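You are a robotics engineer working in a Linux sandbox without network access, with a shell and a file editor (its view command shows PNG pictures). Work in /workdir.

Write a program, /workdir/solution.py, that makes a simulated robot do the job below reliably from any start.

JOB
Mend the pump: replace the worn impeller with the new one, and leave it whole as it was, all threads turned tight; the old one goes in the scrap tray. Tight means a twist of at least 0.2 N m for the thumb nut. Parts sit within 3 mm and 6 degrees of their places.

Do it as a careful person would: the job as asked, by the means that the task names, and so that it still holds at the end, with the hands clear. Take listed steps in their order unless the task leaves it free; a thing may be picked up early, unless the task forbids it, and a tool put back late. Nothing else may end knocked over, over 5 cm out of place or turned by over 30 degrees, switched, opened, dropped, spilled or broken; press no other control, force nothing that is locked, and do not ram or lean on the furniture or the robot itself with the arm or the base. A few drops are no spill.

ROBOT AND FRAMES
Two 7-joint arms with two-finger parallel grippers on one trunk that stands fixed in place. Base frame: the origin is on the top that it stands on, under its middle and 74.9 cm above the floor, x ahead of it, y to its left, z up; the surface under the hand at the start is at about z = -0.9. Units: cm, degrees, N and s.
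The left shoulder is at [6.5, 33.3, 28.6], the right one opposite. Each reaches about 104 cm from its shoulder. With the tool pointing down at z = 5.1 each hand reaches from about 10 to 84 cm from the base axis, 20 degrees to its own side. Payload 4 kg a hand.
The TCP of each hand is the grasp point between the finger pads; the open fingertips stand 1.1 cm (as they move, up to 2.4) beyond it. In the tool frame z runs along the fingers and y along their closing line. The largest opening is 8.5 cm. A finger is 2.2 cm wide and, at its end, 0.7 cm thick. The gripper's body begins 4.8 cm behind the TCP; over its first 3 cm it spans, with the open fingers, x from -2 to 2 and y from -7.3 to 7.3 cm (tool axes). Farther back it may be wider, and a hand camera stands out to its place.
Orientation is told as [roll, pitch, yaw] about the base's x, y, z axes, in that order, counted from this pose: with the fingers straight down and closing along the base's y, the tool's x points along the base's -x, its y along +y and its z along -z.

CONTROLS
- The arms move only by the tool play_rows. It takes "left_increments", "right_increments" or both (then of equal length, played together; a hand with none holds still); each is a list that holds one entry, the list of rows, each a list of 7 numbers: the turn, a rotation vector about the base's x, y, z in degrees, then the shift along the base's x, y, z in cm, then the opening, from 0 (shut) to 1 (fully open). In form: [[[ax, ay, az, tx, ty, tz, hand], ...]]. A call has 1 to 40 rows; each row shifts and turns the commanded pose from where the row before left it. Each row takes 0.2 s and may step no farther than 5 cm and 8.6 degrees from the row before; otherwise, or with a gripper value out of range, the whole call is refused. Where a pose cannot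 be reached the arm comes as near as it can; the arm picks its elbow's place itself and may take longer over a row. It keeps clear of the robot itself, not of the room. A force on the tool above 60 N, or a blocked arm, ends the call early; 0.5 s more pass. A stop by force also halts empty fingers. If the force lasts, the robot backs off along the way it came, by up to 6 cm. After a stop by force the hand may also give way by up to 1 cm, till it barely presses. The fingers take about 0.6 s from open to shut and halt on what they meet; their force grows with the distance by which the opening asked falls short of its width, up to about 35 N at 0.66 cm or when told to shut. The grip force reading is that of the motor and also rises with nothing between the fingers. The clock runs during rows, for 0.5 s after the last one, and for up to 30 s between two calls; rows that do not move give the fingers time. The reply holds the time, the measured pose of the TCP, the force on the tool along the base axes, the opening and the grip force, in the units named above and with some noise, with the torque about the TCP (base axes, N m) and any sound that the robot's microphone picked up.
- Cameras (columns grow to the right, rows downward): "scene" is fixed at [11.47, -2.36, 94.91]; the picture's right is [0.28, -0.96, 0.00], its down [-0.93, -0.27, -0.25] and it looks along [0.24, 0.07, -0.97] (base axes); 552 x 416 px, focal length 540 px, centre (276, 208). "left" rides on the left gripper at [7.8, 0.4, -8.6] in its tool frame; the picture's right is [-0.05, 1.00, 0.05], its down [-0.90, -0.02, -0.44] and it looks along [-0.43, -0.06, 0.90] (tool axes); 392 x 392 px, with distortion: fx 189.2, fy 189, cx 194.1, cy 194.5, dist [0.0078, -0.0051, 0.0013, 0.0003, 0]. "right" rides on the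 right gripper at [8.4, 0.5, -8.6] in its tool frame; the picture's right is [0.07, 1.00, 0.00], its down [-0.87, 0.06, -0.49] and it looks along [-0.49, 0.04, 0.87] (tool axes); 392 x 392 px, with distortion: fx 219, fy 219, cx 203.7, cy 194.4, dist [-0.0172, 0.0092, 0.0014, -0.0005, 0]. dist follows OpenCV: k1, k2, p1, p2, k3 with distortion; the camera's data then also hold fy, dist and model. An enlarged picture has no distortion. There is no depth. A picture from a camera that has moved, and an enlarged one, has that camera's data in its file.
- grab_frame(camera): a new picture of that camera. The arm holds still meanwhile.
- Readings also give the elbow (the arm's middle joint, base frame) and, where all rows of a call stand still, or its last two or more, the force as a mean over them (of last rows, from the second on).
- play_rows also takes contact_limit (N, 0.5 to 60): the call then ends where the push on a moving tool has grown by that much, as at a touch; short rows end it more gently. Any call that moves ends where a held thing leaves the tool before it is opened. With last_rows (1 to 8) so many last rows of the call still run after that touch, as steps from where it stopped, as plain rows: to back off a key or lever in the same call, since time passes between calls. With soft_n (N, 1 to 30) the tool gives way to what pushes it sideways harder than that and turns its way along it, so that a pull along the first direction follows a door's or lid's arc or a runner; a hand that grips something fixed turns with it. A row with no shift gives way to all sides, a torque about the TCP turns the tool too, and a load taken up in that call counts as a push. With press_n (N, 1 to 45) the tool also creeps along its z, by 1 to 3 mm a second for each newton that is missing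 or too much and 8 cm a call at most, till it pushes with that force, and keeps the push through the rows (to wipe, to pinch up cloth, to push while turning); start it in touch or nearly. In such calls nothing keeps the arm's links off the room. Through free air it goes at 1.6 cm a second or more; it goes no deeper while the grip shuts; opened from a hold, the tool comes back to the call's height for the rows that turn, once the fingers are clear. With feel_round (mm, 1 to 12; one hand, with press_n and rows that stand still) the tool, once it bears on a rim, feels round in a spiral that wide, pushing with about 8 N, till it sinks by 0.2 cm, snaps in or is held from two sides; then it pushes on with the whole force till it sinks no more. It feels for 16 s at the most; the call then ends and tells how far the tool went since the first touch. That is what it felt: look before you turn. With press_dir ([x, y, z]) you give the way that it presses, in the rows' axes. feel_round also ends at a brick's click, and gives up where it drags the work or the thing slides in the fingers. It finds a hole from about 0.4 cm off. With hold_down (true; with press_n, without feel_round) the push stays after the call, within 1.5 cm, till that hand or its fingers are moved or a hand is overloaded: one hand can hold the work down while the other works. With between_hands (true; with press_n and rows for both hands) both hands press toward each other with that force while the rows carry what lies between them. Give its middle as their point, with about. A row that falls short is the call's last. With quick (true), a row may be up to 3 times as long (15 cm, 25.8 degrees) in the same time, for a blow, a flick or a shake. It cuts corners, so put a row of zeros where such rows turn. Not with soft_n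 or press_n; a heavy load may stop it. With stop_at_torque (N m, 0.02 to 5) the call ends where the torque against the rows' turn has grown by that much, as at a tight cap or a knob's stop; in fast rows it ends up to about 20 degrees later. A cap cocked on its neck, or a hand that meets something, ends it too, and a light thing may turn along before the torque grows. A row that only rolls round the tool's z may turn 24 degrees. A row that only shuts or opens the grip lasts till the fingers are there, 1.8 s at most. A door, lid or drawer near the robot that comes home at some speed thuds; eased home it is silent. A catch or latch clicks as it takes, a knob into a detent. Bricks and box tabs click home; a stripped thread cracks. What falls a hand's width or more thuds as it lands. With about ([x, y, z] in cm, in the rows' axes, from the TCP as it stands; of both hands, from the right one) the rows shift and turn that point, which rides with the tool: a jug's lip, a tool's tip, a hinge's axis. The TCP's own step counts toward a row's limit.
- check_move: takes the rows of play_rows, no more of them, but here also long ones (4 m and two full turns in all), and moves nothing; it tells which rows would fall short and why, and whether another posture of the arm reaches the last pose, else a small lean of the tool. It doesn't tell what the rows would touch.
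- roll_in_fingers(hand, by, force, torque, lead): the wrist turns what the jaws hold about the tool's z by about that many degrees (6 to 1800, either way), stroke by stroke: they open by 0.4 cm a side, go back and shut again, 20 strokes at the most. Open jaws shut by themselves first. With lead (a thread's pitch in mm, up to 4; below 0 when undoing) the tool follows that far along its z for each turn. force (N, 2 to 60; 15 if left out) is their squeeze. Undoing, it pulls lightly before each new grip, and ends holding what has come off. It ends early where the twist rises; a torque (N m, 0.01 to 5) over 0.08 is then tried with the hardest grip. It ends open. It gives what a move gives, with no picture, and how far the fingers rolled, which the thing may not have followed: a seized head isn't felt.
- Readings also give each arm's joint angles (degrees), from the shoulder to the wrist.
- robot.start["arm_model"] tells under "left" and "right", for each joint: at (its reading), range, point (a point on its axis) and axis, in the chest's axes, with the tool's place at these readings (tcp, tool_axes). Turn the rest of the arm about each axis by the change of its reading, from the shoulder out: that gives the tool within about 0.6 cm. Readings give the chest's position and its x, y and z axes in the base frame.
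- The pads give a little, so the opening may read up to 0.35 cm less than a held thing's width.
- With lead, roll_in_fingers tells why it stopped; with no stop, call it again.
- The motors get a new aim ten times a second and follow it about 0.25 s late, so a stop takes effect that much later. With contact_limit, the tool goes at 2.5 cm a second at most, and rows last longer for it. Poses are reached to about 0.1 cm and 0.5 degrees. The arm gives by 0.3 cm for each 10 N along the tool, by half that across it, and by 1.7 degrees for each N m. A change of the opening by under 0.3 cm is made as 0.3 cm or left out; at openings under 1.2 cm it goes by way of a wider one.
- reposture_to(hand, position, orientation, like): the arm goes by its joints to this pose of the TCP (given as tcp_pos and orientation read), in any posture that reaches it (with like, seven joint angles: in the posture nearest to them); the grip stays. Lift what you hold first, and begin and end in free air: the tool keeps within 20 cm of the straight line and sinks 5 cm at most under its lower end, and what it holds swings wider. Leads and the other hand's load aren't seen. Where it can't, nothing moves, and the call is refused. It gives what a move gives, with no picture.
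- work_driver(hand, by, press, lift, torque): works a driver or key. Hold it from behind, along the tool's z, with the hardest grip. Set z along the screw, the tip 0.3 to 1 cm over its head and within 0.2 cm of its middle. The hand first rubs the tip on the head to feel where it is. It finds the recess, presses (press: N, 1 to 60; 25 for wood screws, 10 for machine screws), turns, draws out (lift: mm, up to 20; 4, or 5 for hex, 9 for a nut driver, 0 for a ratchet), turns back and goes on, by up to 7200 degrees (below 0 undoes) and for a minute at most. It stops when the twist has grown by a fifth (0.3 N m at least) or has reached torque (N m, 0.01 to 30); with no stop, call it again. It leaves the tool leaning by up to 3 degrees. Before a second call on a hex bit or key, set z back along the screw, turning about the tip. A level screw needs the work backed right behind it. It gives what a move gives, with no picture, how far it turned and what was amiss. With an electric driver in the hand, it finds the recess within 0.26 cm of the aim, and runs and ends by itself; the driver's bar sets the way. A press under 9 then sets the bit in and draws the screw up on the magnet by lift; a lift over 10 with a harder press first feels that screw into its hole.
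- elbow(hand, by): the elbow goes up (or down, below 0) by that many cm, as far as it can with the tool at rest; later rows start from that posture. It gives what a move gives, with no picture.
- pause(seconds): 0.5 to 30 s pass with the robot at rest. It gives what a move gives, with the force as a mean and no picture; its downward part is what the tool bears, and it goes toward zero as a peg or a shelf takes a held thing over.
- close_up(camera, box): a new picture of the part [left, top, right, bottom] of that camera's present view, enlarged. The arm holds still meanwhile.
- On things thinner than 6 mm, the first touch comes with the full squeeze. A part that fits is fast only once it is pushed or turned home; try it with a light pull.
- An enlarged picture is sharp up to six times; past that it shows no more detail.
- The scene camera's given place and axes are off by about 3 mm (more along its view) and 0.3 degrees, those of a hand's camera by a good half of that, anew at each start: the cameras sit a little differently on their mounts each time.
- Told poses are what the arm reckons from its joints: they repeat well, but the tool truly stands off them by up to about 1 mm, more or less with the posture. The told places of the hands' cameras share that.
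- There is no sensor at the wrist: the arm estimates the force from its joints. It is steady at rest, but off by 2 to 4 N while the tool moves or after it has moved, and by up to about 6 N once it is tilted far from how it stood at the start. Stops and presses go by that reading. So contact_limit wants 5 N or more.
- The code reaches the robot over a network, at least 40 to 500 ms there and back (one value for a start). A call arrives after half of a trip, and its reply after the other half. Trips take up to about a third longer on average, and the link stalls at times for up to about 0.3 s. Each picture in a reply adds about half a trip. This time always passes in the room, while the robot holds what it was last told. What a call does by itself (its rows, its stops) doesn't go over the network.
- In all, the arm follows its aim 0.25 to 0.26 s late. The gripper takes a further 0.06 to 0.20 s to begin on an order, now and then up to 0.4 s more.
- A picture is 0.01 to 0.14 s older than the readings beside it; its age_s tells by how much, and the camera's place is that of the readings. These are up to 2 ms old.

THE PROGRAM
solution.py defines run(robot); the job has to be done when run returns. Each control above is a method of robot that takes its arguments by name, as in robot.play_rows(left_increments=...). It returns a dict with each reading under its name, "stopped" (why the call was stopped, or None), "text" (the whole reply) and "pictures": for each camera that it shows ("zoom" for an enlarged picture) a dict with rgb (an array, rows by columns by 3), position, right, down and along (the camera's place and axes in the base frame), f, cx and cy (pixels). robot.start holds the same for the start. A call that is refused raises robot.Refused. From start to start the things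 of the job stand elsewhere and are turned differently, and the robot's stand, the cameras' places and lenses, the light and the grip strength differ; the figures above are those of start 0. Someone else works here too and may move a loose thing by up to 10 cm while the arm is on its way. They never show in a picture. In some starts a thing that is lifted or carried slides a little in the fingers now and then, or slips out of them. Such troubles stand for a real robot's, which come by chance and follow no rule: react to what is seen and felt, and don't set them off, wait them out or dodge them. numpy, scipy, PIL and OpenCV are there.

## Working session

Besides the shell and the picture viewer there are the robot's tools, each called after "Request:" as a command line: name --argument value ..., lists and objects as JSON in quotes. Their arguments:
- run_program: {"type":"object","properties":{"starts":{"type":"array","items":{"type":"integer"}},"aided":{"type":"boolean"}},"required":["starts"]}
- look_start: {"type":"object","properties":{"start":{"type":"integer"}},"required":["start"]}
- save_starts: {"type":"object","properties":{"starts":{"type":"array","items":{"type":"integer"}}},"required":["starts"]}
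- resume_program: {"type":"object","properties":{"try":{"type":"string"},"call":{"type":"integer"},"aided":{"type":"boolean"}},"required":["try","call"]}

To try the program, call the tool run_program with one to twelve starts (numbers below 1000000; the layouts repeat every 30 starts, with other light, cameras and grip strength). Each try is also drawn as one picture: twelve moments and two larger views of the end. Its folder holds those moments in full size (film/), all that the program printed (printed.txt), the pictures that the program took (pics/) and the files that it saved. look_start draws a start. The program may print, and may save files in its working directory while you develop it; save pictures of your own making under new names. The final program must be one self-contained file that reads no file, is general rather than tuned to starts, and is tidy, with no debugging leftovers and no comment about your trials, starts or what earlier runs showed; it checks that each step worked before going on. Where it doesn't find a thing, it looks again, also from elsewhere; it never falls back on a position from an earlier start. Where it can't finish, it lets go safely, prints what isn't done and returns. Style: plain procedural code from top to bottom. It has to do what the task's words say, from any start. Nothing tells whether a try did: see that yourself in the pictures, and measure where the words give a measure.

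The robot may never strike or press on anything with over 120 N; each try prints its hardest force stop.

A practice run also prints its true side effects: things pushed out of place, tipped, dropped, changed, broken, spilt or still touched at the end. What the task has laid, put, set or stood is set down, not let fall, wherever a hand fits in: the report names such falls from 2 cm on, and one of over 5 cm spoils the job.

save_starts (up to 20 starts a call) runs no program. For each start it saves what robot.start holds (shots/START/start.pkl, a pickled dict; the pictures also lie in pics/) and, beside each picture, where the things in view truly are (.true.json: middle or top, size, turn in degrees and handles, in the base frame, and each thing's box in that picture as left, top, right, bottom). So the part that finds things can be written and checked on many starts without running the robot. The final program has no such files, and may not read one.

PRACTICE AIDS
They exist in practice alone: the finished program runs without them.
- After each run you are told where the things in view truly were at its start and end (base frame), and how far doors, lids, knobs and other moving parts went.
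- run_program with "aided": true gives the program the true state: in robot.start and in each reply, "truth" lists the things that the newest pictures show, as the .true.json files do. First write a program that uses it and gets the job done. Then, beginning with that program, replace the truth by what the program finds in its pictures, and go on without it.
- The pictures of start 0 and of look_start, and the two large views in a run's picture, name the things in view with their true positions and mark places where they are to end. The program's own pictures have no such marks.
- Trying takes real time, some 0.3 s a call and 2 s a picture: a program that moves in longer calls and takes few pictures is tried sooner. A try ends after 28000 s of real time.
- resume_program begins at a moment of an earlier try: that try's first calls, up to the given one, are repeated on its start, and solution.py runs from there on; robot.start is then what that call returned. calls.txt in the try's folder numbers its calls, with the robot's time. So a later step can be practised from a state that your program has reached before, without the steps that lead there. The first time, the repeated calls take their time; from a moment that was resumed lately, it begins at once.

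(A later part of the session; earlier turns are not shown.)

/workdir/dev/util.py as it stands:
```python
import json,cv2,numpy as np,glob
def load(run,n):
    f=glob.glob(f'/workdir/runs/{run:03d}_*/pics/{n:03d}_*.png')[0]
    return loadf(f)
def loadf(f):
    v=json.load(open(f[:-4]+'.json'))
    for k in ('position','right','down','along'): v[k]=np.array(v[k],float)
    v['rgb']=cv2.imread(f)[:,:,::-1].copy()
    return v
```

```bash
cd /workdir && cat src/f_job.py
```

```text
# ---------------------------------------------------------- grips and places

def grip_on(job, hand, part, yaw, pitch):
    """A hold across a part's axis, with the fingers pitched against that axis.

    It gives the part's pose in the tool's frame and its width between the fingers.
    """
    shape = SHAPES[part.kind]
    width, tips = np.multiply(shape.grip if abs(pitch) < 90 else shape.under, job.scale)
    sin, cos = np.sin(np.radians(pitch)), np.cos(np.radians(pitch))
    past_axis = 0 if part.kind in SMALL else 1.6 * abs(sin) + 1.1 * (abs(cos) - 1)
    tip = np.array([-np.sign(sin) * past_axis, 0, tips + np.copysign(1.1 * sin, cos)])
    axes = turn([0, pitch, 0]) @ FINGERS_DOWN
    return SimpleNamespace(hand=hand, part=part, width=width, gap=min(width + 1.1, FULL_OPENING),
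                           scale=job.scale, pos=tip_length(width) * UP - axes.T @ tip, rot=axes.T @ spin(-yaw))


def tool_for(grip, pos, rot):
    """The tool's pose that gives the part in its grip this pose."""
    axes = rot @ grip.rot.T
    return pos - axes @ grip.pos, axes


def grip_cost(job, grip, pose, zones, swing=0):
    return pose_cost(job, grip.hand, *tool_for(grip, *pose), grip.gap, zones, swing)


def seat_options(job, grip, zones):
    """Costs and poses of a held part in its seat; on a nut the fingers close across the ear."""
    part, options = grip.part, []
    nut = part.kind == "nut"
    for yaw in range(0, 360, SHAPES[part.kind].period):
        pose = seat_of(job, part), job.pump_rot @ spin(yaw + nut * (90 - heading(grip.rot[1])))
        options.append((grip_cost(job, grip, pose, zones, nut * STROKE / 2), *pose))
    return options


def tray_options(job, grip, zones):
    """Costs and poses of a held part in the tray; the hand leans if the tray is far or near."""
    options = []
    across = spin(heading(job.tray - shoulder(job, grip.hand)[:2]))[:, 1]
    for lean in (0, 15, -15, 30, -25, -35, -45, -52):
        for yaw in range(0, 360, 30):
            rot = turn(lean * across) @ spin(yaw)
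            pose = resting(job, grip.part, job.tray, rot, job.pump[2] + TRAY_FLOOR)
            options.append((grip_cost(job, grip, pose, zones) + abs(lean) / 10, *pose))
        if min(option[0] for option in options) < 1.5 + abs(lean) / 10:
            break
    return options


def table_options(job, grip, zones):
    """Costs and poses of a held part on bare places near the pump, as upright as the grip allows."""
    part, options = grip.part, []
    room = ndimage.distance_transform_edt(job.bare & (zones[0][0] < -1))
    size = size_of(job, part)
    reach = distances(shoulder(job, grip.hand))
    costs = 0.06 * distances(job.pump) + 0.2 * np.maximum(0, size + 5.5 - room) - 1
    costs += 0.1 * np.maximum(0, -SIDE[grip.hand] * CELLS[..., 1] - 3)
    costs += 0.12 * np.maximum(0, np.maximum(reach - 55, 22 - CELLS[..., 0]))
    costs[(room < size + 2.5) | (reach < 29) | (reach > 68) | (job.inside < size + 6)] = np.inf
    costs[CELLS[..., 0] < 12] = np.inf
    places = []
    while len(places) < 16 and np.isfinite(costs.min()):
        places.append((costs.min(), CELLS[np.unravel_index(costs.argmin(), costs.shape)]))
        costs[distances(places[-1][1]) < 3] = np.inf
    for tilt in (0, 15, 90) if part.kind in SMALL else (0, 20, 40, 60, 80):
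        for sign, yaw in product({tilt, -tilt}, range(0, 360, 30)):
            rot = spin(yaw) @ turn(sign * grip.rot[1])
            axes = rot @ grip.rot.T
            if tilt_of(axes @ FINGERS_DOWN) > STEEPEST:
                continue
            pos = resting(job, part, np.zeros(2), rot, job.pump[2])[0]
            effort = tilt / 15 + 0.15 * np.linalg.norm(axes - tool(job, grip.hand)[1])
            for cost, place in places:
                pose = pos + np.r_[place, 0], rot
                options.append((cost + effort + grip_cost(job, grip, pose, zones), *pose))
        if any(option[0] < 8 for option in options):
            break
    return options


def choose_grip(job, part, goal):
    """The least cost of a grip that suits how a part lies and where it is to go, and that grip."""
    fast = part.place == "pump"
    pitches = [0]
    if goal == "table" and (not fast or part.kind == "cap"):
        pitches += [20, 38, 52]
    if goal == "table" and tilt_of(part.rot) > 45:
        pitches += [65, 80] + [95, 110, 128, 142] * (SHAPES[part.kind].under is not None)
    square = part.kind == "cover" and part.place != "astray" or part.kind == "nut" and fast
    here, there, starts = margins(job, part.name, part.place), margins(job, part.name, goal), []
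    for hand, yaw, pitch in product(SIDE, range(0, 360, 180 if square else 15),
                                    np.unique(np.outer((1, -1), pitches))):
        if tilt_of(part.rot) % 171 > 9:
            yaw += heading(part.rot[2])
        grip = grip_on(job, hand, part, yaw, pitch)
        tcp, axes = tool_for(grip, part.pos, part.rot)
        if tilt_of(axes @ FINGERS_DOWN) > STEEPEST:
            continue
        cost = grip_cost(job, grip, (part.pos, part.rot), here, STROKE / 2 * (square and part.kind == "nut"))
        cost += abs(pitch) / 30 + 6 * abs(axes[2, 1]) + 0.03 * np.linalg.norm(axes - tool(job, hand)[1])
        cost += 0.3 * (hand != job.hand) + 5 * (hand not in job.measured)
        cost += sum(15 for at, way in job.blocked if np.linalg.norm(np.c_[at - tcp, 2 * (way - axes)]) < 2)
        if fast and part.kind in PUSH_FITS:
            lever = np.linalg.norm((tcp - 15 * axes[:, 2] - shoulder(job, hand))[:2])
            cost += (0.1 + 0.2 * job.attempt) * max(0, lever - STRONG_WITHIN)
        starts.append((cost, pitch, grip))
    least, best = np.inf, None
    ends = {"pump": seat_options, "tray": tray_options, "table": table_options}[goal]
    for cost, pitch, grip in sorted(starts, key=lambda start: start[0]):
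        if cost < least and (pitch or goal != "table"):
            cost += min((end[0] for end in ends(job, grip, there)), default=np.inf)
        if cost < least:
            least, best, grip.goal = cost, grip, goal
    return least, best


# ---------------------------------------------------------------- handling

def reach_for(job, grip):
    """Put the open fingers round a part, after a last look at it; give the length of the way in."""
    hand, part = grip.hand, grip.part
    tcp, axes = tool_for(grip, part.pos, part.rot)
    way = 6
    while way < 20 and (clear_height(job, hand, tcp - way * axes[:, 2], axes, obstacles(job, "column"))
                        > tcp[2] - way * axes[2, 2] + 1.5):
        way += 3
    job.opening[hand] = grip.gap
    go(job, hand, tcp - way * axes[:, 2], axes)
    look_at(job, hand, part)
    tcp, axes = tool_for(grip, part.pos, part.rot)
    settle(job, hand, tcp - way * axes[:, 2], axes)
    if touch(job, hand, axes[:, 2], way, way, 0.35)[1] < way - 0.3:
        job.blocked.append((tcp, axes))
        part.place = "lost"
        raise RuntimeError(f"the fingers met something on their way to the {part.name}")
    settle(job, hand, tcp, axes)
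    return way


def check_width(job, grip):
    if abs(job.now[grip.hand + "_width"] + 0.1 - grip.width) > 0.45:
        grip.part.place = "lost"
        raise RuntimeError(f"the fingers didn't get the {grip.part.name}")


def pick_up(job, part, goal):
    """Take a part in a grip that brings it to its goal, or else to a better place on the table."""
    cost, grip = choose_grip(job, part, "table")
    options = [(cost + 5, grip)]
    if goal != "table" and part.place != "astray":
        cost, grip = choose_grip(job, part, goal)
        options.append((cost / (1 + 3 * part.relaid), grip))
    grip, = cheapest(options, f"the {part.name} is out of reach")
    part.relaid += grip.goal != goal
    dbg("\n" + part.name, ">", grip.goal, grip.hand, [o[0] for o in options], tilt_of(grip.rot @ FINGERS_DOWN), "t", int(job.now["t"]))  # DEBUG
    way, place = reach_for(job, grip), part.place
    if place == "pump" and part.kind == "nut":
        unscrew(job, grip)
    else:
        set_opening(job, grip.hand, 0)
        check_width(job, grip)
    job.held, part.place = grip, "hand"
    learn_hold(job)
    if place == "astray":
        creep(job, grip.hand, 0.4 * UP, 12)
        creep(job, grip.hand, -way * tool(job, grip.hand)[1][:, 2], 15, 0.4)
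    elif place == "pump" and part.kind != "nut":
        pull_off(job)


def pull_off(job):
    """Draw the held part straight up out of the pump; the impeller is twisted to and fro."""
    hand, part = job.held.hand, job.held.part
    top = tool(job, hand)[0][2] + SHAPES[part.kind].entry * job.scale + 2
    rise, twist = (0.08, 8) if part.kind == "impeller" else (0.16, 0)
    rows = [row(job, hand, rise * UP, sign * twist * UP) for sign in (1, 1, -1, -1, -1, -1, 1, 1)]
    for _ in range(3):
        count = int(np.ceil((top - tool(job, hand)[0][2]) / (rise * len(rows))))
        stopped = play(job, hand, rows * count, contact_limit=50 if part.kind in PUSH_FITS else 40)
        if tool(job, hand)[0][2] > top - 0.5:
            return
        if stopped and tool(job, hand)[0][2] < top - 2:
            break
    release(job, "pump")
    raise RuntimeError(f"the {part.name} doesn't come off")


def release(job, place):
    """Open the fingers and draw them back."""
    grip, job.held = job.held, None
    tcp, axes = tool(job, grip.hand)
    grip.part.pos, grip.part.rot, grip.part.place = tcp + axes @ grip.pos, axes @ grip.rot, place
    set_opening(job, grip.hand, grip.gap)
    draw_back(job, grip.hand)


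def draw_back(job, hand):
    back = -tool(job, hand)[1][:, 2]
    play(job, hand, [row(job, hand, step * back) for step in (.5, 1, 1.5, 1.5, 1.5, 0)])


def feel_top(job, hand, part, press=False):
    """Touch a part's top with the fingertips; give how much higher than reckoned it is."""
    shape = SHAPES[part.kind]
    job.opening[hand] = 0.2 if part.kind == "cap" else max(1.05, shape.grip[0] - 1.2) * job.scale
    top = part.pos + (shape.height * job.scale + tip_length(job.opening[hand])) * UP
    axes = spin(lean_and_yaw(tool(job, hand)[1] @ FINGERS_DOWN)[1]) @ FINGERS_DOWN
    move(job, hand, top + 3 * UP, axes)
    set_opening(job, hand, job.opening[hand])
    settle(job, hand, top + 1.6 * UP, axes)
    if press:
        creep(job, hand, -4 * UP, PUSH, 0.16)
        draw_back(job, hand)
        settle(job, hand, top + 1.6 * UP, axes)
    touch(job, hand, -UP, 2.6, 1.6)
    felt = tool(job, hand)[0][2] - top[2]
    dbg("top", felt)  # DEBUG
    draw_back(job, hand)
    set_opening(job, hand, shape.grip[0] * job.scale + 1.1)
    return felt


def lower(job, pos, rot):
    """Bring the held part down to a pose till it bears; give how far above the pose that is."""
    hand = job.held.hand
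    go(job, hand, *tool_for(job.held, pos + 4 * UP, rot))
    check_hold(job)
    settle(job, hand, *tool_for(job.held, pos + 4 * UP, rot))
    creep(job, hand, -2.8 * UP, 8, 0.4)
    left = tool(job, hand)[0][2] - tool_for(job.held, pos, rot)[0][2]
    left -= touch(job, hand, -UP, left + 1.4, left)[1]
    dbg("rests", left)  # DEBUG
    return left


def park(job):
    """Set the held part down on a free place; the cover's height tells if the ring sticks in it."""
    hand, part, ring = job.held.hand, job.held.part, job.parts["ring"]
    pos, rot = cheapest(table_options(job, job.held, margins(job)), f"there is no room for the {part.name}")
    if not -0.9 < lower(job, pos, rot) < 0.9 + RING_UNDER * (part.kind == "cover"):
        job.bare[distances(pos) < 4] = False
        raise RuntimeError(f"the {part.name} didn't come to rest on the table")
    release(job, "lost" if tilt_of(rot) > 1 else "table")
    if part.place == "lost":
        return
    part.pos[2], part.rot = job.pump[2], spin(lean_and_yaw(part.rot)[1])
    if part.kind == "cover" and feel_top(job, hand, part) > RING_UNDER / 2:
        ring.place, ring.pos, ring.rot = "cover", part.pos, part.rot
        part.pos = part.pos + RING_UNDER * job.scale * UP
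    elif ring.place == part.name:
        ring.place = "lost"
    look_at(job, hand, part)


def scrap(job):
    """Lay the held part in the tray, which is looked for again on the way."""
    hand, part = job.held.hand, job.held.part
    for _ in range(3):
        options = tray_options(job, job.held, margins(job, "tray"))
        if not any(np.isfinite(option[0]) for option in options):
            return park(job)
        pos, rot = cheapest(options, "the tray is out of reach")
        go(job, hand, *tool_for(job.held, pos + 10 * UP, rot))
        before = job.tray
        find_tray(job, [wide_view(job, hand), wide_view(job, "scene")])
        dbg("tray", np.round(before, 1), np.round(job.tray, 1))  # DEBUG
        if np.linalg.norm(job.tray - before) < 2:
            break
    require(abs(lower(job, pos, rot)) < 0.9, "the worn impeller didn't come to rest on the tray's floor")
    release(job, "lost")
    part.pos[2], part.rot = job.pump[2] + TRAY_FLOOR, spin(lean_and_yaw(part.rot)[1])
    look_at(job, hand, part)
    draw_back(job, hand)
    find_tray(job, [wide_view(job, hand), wide_view(job, "scene")])
    require(np.linalg.norm(job.tray - part.pos[:2]) < 4.5, "the worn impeller isn't in the tray")
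    part.place = "tray"


def insert(job):
    """Put the held part in its seat, or a nut on its stud."""
    hand, part = job.held.hand, job.held.part
    require(part.kind != "cover" or job.parts["ring"].place in ("pump", "cover"), "the ring is missing")
    seat, rot = cheapest(seat_options(job, job.held, margins(job, "pump")), "the pump is out of reach")
    entry = SHAPES[part.kind].entry * job.scale
    go(job, hand, *tool_for(job.held, seat + (entry + 2) * UP, rot))
    check_hold(job)
    job.sounds = ""
    tcp, axes = tool_for(job.held, seat, rot)
    settle(job, hand, tcp + (entry + 0.6) * UP, axes)
    touch(job, hand, -UP, entry + 1.2, 0.6)
    left = tool(job, hand)[0][2] - tcp[2]
    dbg("enter", round(left, 2), "of", round(entry, 2))  # DEBUG
    if left > (entry - 0.25 if part.kind in ("nut", *PUSH_FITS) else 0.3):
        play(job, hand, [row(job, hand)] * 10, press_n=10, press_dir=[0, 0, -1], feel_round=4)
        left = tool(job, hand)[0][2] - tcp[2]
        dbg("feel", left)  # DEBUG
    if part.kind in PUSH_FITS:
        creep(job, hand, -(left + 2.2) * UP, PUSH - max(0, job.now[hand + "_force"][2]), 0.16)
        left = tool(job, hand)[0][2] - tcp[2]
    dbg("seated", round(left, 2), job.sounds, job.now[hand + "_force"][2])  # DEBUG
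    if left > (entry - 0.25 if part.kind == "nut" else 0.45):
        job.held.goal = "table"
        raise RuntimeError(f"the {part.name} doesn't go in")
    play(job, hand, [row(job, hand, max(0, job.now[hand + "_force"][2] - 4) / STIFFNESS * UP)])
    release(job, "pump")
    part.pos, part.rot = seat + left * UP * (part.kind == "nut"), job.pump_rot


# -------------------------------------------------------------------- nuts

def roll(job, hand, angle):
    """Rows that turn the tool about its own axis, anticlockwise as seen from above."""
    count = int(np.ceil(abs(angle) / 24))
    return [row(job, hand, rotation=(0, 0, angle / max(count, 1)))] * count


def regrip(job, grip, tcp, axes):
    """Open and turn back to a pose; the next rows shut the fingers again."""
    hand = grip.hand
    job.opening[hand] = grip.gap
    back = wrap(heading(axes[:, 0]) - heading(tool(job, hand)[1][:, 0]))
    play(job, hand, [row(job, hand)] + roll(job, hand, back) + [row(job, hand)])
    raise_elbow(job, hand, 13)
    settle(job, hand, tcp, axes)
    job.opening[hand] = 0


def unscrew(job, grip):
    """Turn a nut stroke by stroke till it follows a light pull."""
    hand = grip.hand
    tcp, axes = tool_for(grip, grip.part.pos, spin(-STROKE / 2) @ grip.part.rot)
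    highest = tcp[2] + THREAD
    order(job, "roll_in_fingers", hand=hand, by=-45, force=60, torque=1.0, lead=-10 * PITCH)
    for _ in range(40):
        tcp[2] = min(highest, tcp[2] + PITCH * STROKE / 360)
        regrip(job, grip, tcp, axes)
        start, rest = tool(job, hand)[0][2], [row(job, hand)]
        play(job, hand, rest + roll(job, hand, STROKE) + [row(job, hand, 0.3 * UP)] + rest)
        print(f"{tool(job, hand)[0][2] - start:.2f}"[1:], end=" ")  # DEBUG
        check_width(job, grip)
        if tool(job, hand)[0][2] - start < 0.15:
            play(job, hand, [row(job, hand, -0.27 * UP)])
        elif not creep(job, hand, 1.2 * UP, 10):
            return
    raise RuntimeError(f"the {grip.part.name} doesn't come off")


def screw_down(job, nut):
    """Turn a nut that is on its stud down till it has twice stood the full twist."""
    grip, = cheapest([choose_grip(job, nut, "table")], f"the {nut.name} is out of reach")
    reach_for(job, grip)
    hand = grip.hand
    home, axes = tool_for(grip, seat_of(job, nut), spin(STROKE / 2) @ nut.rot)
    above, stiff, firm = tool(job, hand)[0][2] - home[2], False, 0
    for _ in range(45):
        regrip(job, grip, home + max(0, above) * UP, axes)
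        above -= PITCH * STROKE / 360
        if stiff:
            stiff = order(job, "roll_in_fingers", hand=hand, by=STROKE, force=30, torque=TIGHT,
                          lead=10 * PITCH)["stopped"]
            firm = firm + 1 if stiff else 0
            dbg("tighten", str(stiff)[:12], job.now.get("fingers rolled"))  # DEBUG
        else:
            rows = [row(job, hand), row(job, hand, -0.15 * UP), *roll(job, hand, -STROKE)]
            stiff = play(job, hand, rows + [row(job, hand, 0.12 * UP)], stop_at_torque=0.25)
            print("!" if stiff else ".", end="")  # DEBUG
            check_width(job, grip)
        if firm == 2:
            break
    set_opening(job, hand, grip.gap)
    draw_back(job, hand)
    return firm == 2


# ------------------------------------------------------------------- steps

def bring(job, part, goal):
    """Bring a part from wherever it is to the table, the tray or the pump."""
    for _ in range(14):
        if part.place in (goal, "cover"):
            return
        if part.place == "lost":
            search(job, part)
        elif part.place == "hand":
            {"table": park, "tray": scrap, "pump": insert}[job.held.goal](job)
        else:
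            pick_up(job, part, goal)
    raise RuntimeError(f"the {part.name} can't be set upright")


def take_off(job, part):
    bring(job, part, "tray" if part.name == "worn impeller" else "table")


def sits_home(job, part):
    """Feel and see whether a part is in its seat; a cap that hasn't snapped gets another push."""
    hand = job.hand
    seat = seat_of(job, part)
    if part.pos[2] > seat[2] + 1:
        return False
    part.pos = seat.copy()
    felt = feel_top(job, hand, part, part.kind == "cap" and "snap" not in job.sounds)
    part.pos[2] += felt
    look_at(job, hand, part)
    return -0.2 < felt < 0.2 and np.linalg.norm((part.pos - seat)[:2]) < 0.22


def put_on(job, part):
    """Put a part in its seat and make it fast; take it off again if it doesn't sit right."""
    if part.kind == "cover" and job.parts["ring"].place not in ("pump", "cover"):
        bring(job, part, "table")
        put_on(job, job.parts["ring"])
    bring(job, part, "pump")
    if part.place == "pump" and not ((part.kind != "nut" or screw_down(job, part)) and sits_home(job, part)):
        bring(job, part, "table")
        raise RuntimeError(f"the {part.name} didn't sit fast in its place")


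def check_scrap(job, part):
    """See that the worn part still lies in the tray."""
    if part.place == "tray":
        hand = hover(job, part.pos, 0)
        look_at(job, hand, part)
    bring(job, part, "tray")


def back_off(job):
    """Get the working hand into free air."""
    if not job.held:
        set_opening(job, job.hand, job.now[job.hand + "_width"] + 1)
    creep(job, job.hand, -6 * tool(job, job.hand)[1][:, 2], 45, 0.4)


def let_go(job):
    """Set down what is still held, if need be right where the hand is."""
    if job.held and not succeeds(job, "set the part down", park) and job.held:
        touch(job, job.hand, -UP, tool(job, job.hand)[0][2] - job.pump[2], 0, 0.35)
        release(job, "lost")


def clear_hands(job):
    for hand in SIDE:
        tcp, axes = tool(job, hand)
        move(job, hand, np.r_[tcp[:2], max(tcp[2], min(34, highest_reach(job, hand, tcp, axes)))], axes)


def succeeds(job, name, step, *arguments):
    try:
        step(job, *arguments)
        return True
    except (RuntimeError, job.robot.Refused) as trouble:
        print(f"Trying to {name}: {trouble}.")
        return False


def begin(robot):
    parts = {name: SimpleNamespace(name=name, kind=kind, colour=colour, stud=stud, place="pump",
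                                   pos=np.zeros(3), rot=np.eye(3), relaid=0)
             for name, kind, colour, stud in (
                 ("first nut", "nut", "red", STUD), ("second nut", "nut", "red", -STUD),
                 ("cover", "cover", "grey", 0), ("ring", "ring", "grey", 0), ("cap", "cap", "yellow", 0),
                 ("worn impeller", "impeller", "brown", 0), ("new impeller", "impeller", "blue", 0))}
    job = SimpleNamespace(robot=robot, start=robot.start, now=robot.start, sounds="", parts=parts,
                          held=None, hand="left", mapped=False, measured=[], attempt=0, blocked=[],
                          opening={hand: FULL_OPENING for hand in SIDE},
                          arm_error={hand: np.zeros(3) for hand in SIDE},
                          mount_error={hand: np.zeros(3) for hand in SIDE})
    job.first_views = {camera: corrected(job, camera, picture)
                       for camera, picture in robot.start["pictures"].items()}
    job.views = list(job.first_views.values())
    return job


def run(robot):
    job = begin(robot)
    outer = ["first nut", "second nut", "cover", "ring", "cap"]
    steps = [("find the pump, the new impeller and the tray", survey, ())]
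    steps += [(f"measure the pump with the {hand} hand", calibrate, (hand,)) for hand in SIDE]
    steps += [(f"take off the {name}", take_off, (job.parts[name],)) for name in outer + ["worn impeller"]]
    steps += [(f"fit the {name}", put_on, (job.parts[name],)) for name in ["new impeller"] + outer[::-1]]
    steps += [("see the worn impeller in the tray", check_scrap, (job.parts["worn impeller"],))]
    for number, (name, step, arguments) in enumerate(steps):
        for job.attempt in range(ATTEMPTS):
            if succeeds(job, name, step, *arguments):
                break
            succeeds(job, "back off", back_off)
        else:
            print("Not done:", "; ".join(later[0] for later in steps[number:]) + ".")
            succeeds(job, "let go", let_go)
            break
    else:
        print("The pump is mended.")
    succeeds(job, "get the hands clear", clear_hands)
```

```bash
cd /workdir && cat dev/hook.py dev/build.sh dev/lib.py dev/sub.py dev/scan.py; ls runs | tail -30
```

```text
import pickle, zlib, base64
RESUME = None
def _wrap(f):
    def g(job, *a):
        tag = f.__name__ + ''.join('_' + (x if isinstance(x, str) else x.name).replace(' ', '') for x in a)
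        if getattr(job, 'skip_to', None):
            if job.skip_to != tag: return
            job.skip_to = None
        d = {k: v for k, v in vars(job).items() if k not in ('robot', 'views', 'now', 'start', 'first_views')}
        d['start'] = {k: v for k, v in job.start.items() if k != 'pictures'}
        d['first_views'] = {c: {**{k: x for k, x in v.items() if k != 'edges'}, 'rgb': v['rgb'] * 0} for c, v in job.first_views.items()}
        d['skip_to'] = tag
        open(f"state_{int(job.now['t']*10):05d}_{tag}.bin", 'wb').write(zlib.compress(pickle.dumps(d)))
        return f(job, *a)
    return g
survey, calibrate, take_off, put_on, check_scrap = map(_wrap, (survey, calibrate, take_off, put_on, check_scrap))
_begin = begin
def begin(robot):
    if RESUME is None: return _begin(robot)
    return SimpleNamespace(**pickle.loads(zlib.decompress(base64.b64decode(RESUME))), robot=robot, now=robot.pause(seconds=0.5), views=[])
import builtins
_log = open('log.txt', 'w')
def print(*a, **k):
    builtins.print(*a, **k, file=_log, flush=True)
    if a and str(a[0]).startswith(('Trying', 'Not done', 'The pump')): builtins.print(' '.join(map(str, a))[:130])
def dbg(*a):
    f = lambda x: '%.2f' % x if isinstance(x, (float, np.floating)) else '(' + ' '.join('%.2f' % y for y in np.ravel(x)) + ')' if isinstance(x, (np.ndarray, list)) else str(x)
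    print(*map(f, a), end='; ')
_close_view = close_view
_meta = open('zooms.bin', 'wb')
def close_view(job, camera, point, radius):
    import sys
    v = _close_view(job, camera, point, radius)
    fr = sys._getframe(1); who = fr.f_code.co_name + '/' + fr.f_back.f_code.co_name
    part = job.held.part if job.held else fr.f_locals.get('part')
    pickle.dump(dict(view={k: x for k, x in v.items() if k != 'rgb'}, who=who, part=part, held=job.held, scale=job.scale, t=job.now['t'], point=point), _meta); _meta.flush()
    return v
# usage: build.sh [state file]  -> dev build (with hook); prints the call to resume from
cd /workdir; cat src/[a-f]_*.py dev/hook.py > solution.py
if [ -n "$1" ]; then echo "RESUME = '$(base64 -w0 $1)'" >> solution.py
python3 - $1 <<'P'
import sys,os
t=int(os.path.basename(sys.argv[1]).split('_')[1])/10
L=[l.split() for l in open(os.path.dirname(sys.argv[1])+'/calls.txt') if l[0].isdigit()]
print('resume at',[l for l in L if float(l[1])<=t+.25][-1])
P
fi
python3 -c "import solution"
import sys,glob,time,json,pickle
sys.path[:0]=['/workdir','/workdir/dev']
from util import *
from mont import mont
for f in sorted(glob.glob('/workdir/src/[a-f]_*.py')): exec(compile(open(f).read(),f,'exec'))
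np.set_printoptions(precision=2,suppress=True,linewidth=160)
def overlay(view,kind,r,size=400,text=''):
    im=view['rgb'][:,:,::-1].copy(); k=size/im.shape[0]
    im=cv2.resize(im,None,fx=k,fy=k)
    p,_=seen_edges(view,kind,r.scale,r.pos,r.rot)
    for u,v in zip(*project(view,r.pos+p)): cv2.circle(im,(int((u+.5)*k*8),int((v+.5)*k*8)),8,(0,255,0),-1,cv2.LINE_AA,3)
    cv2.putText(im,f'{text} {r.score:.2f}',(3,14),0,.5,(0,255,255),1)
    return im
from truth import TRUTH
def survey_views(k,run=17):
    vs=[]
    for f in sorted(glob.glob(f'/workdir/runs/{run:03d}_start{k}/pics/*.png')):
        if 'zoom' in f: continue
        v=loadf(f)
        if 'scene' not in f: v['tool']=(v['position']+500*UP,np.eye(3),8.5)
        vs.append(v)
    return vs[:12]
def map_pic(g,top=31,k=3):
    im=cv2.applyColorMap(np.uint8(np.clip(g/top,0,1)*255),cv2.COLORMAP_TURBO)[::-1,::-1]
    return cv2.resize(im,None,fx=k,fy=k,interpolation=0)
import zlib,os
def state(pattern): return SimpleNamespace(**pickle.loads(zlib.decompress(open(sorted(glob.glob('/workdir/runs/'+pattern))[0],'rb').read())))
def zooms(run,t0,t1):
    """zoom views of a run between two robot times, corrected and with tool"""
    d='/workdir/runs/'+run
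    ts=[float(l.split()[1]) for l in open(d+'/calls.txt') if 'close_up' in l]
    return [f for f,t in zip(sorted(glob.glob(d+'/pics/*_zoom.png'),key=lambda f:int(os.path.basename(f).split('_')[0])),ts) if t0+.3<t<=t1+.3]
def dbg(*a): pass
def zoom_meta(run):
    d='/workdir/runs/'+run; out=[]; f=open(d+'/zooms.bin','rb')
    for p in sorted(glob.glob(d+'/pics/*_zoom.png'),key=lambda f:int(os.path.basename(f).split('_')[0])):
        try: m=SimpleNamespace(**pickle.load(f))
        except EOFError: break
        m.file=p; m.view['rgb']=cv2.imread(p)[:,:,::-1].copy(); out.append(m)
    return out
def sub(f,a,b,n=1):
    f='/workdir/src/'+f; s=open(f).read(); assert s.count(a)>=1,(f,a); open(f,'w').write(s.replace(a,b,n))
def func(f,name,new):
    "replace a whole top-level function"
    import re
    f='/workdir/src/'+f; s=open(f).read(); i=s.index('def '+name+'(')
    m=re.search(r'\n\n\n(?=\S)|\n*\Z',s[i:]); j=i+m.start()
    open(f,'w').write(s[:i]+new.strip('\n')+s[j:])
import re,sys,glob,numpy as np
S={}
for f in sorted(glob.glob(f'/workdir/runs/{sys.argv[1]}_*/log.txt')):
    k=f.split('start')[1].split('/')[0]; out=[]
    for line in open(f):
        name=line.split(' > ')[0][:13]+'>'+line.split(' > ')[-1][:2]
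        for item in line.split('; '):
            n=[float(x) for x in re.findall(r'-?\d+\.\d+',item)]
            w=re.findall(r'[a-z]+',item); w=w[0] if w else ''
            if w=='hold':
                S.setdefault('hold',[]).append(max(n[3],n[8]))
                if (max(map(abs,n[4:7]))>.22 or n[7]>3) and 'SLID' in item or max(n[3],n[8])<.55: out.append(name+' '+item)
            if w=='learn':
                n=n[-5:]; S.setdefault('learn',[]).append(n[4])
                if n[4]<.5 or abs(n[0])>.25: out.append(name+' '+item[item.index('learn'):])
            if w=='look':
                S.setdefault('look',[]).append(n[2])
                if n[2]<.6 or np.hypot(*n[:2])>.3: out.append(name+' '+item)
            if w in('top','rests') and (abs(n[-1])>(.1 if w=='top' else .25)): out.append(name+' '+item[-10:])
            if w=='feel': out.append(name+' '+item)
    print(k,' || '.join(out)[:600])
print({k:np.round(np.percentile(v,[0,5,50]),2).tolist() for k,v in S.items()})
022_start33
023_start33
024_start33
025_start31
025_start33
025_start46
025_start58
025_start69
025_start70
025_start71
025_start72
025_start73
025_start74
025_start75
025_start77
026_start74
027_start72
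028_start72
029_start69
029_start71
029_start72
029_start74
029_start78
029_start79
029_start80
029_start82
029_start83
029_start84
029_start85
029_start86
```

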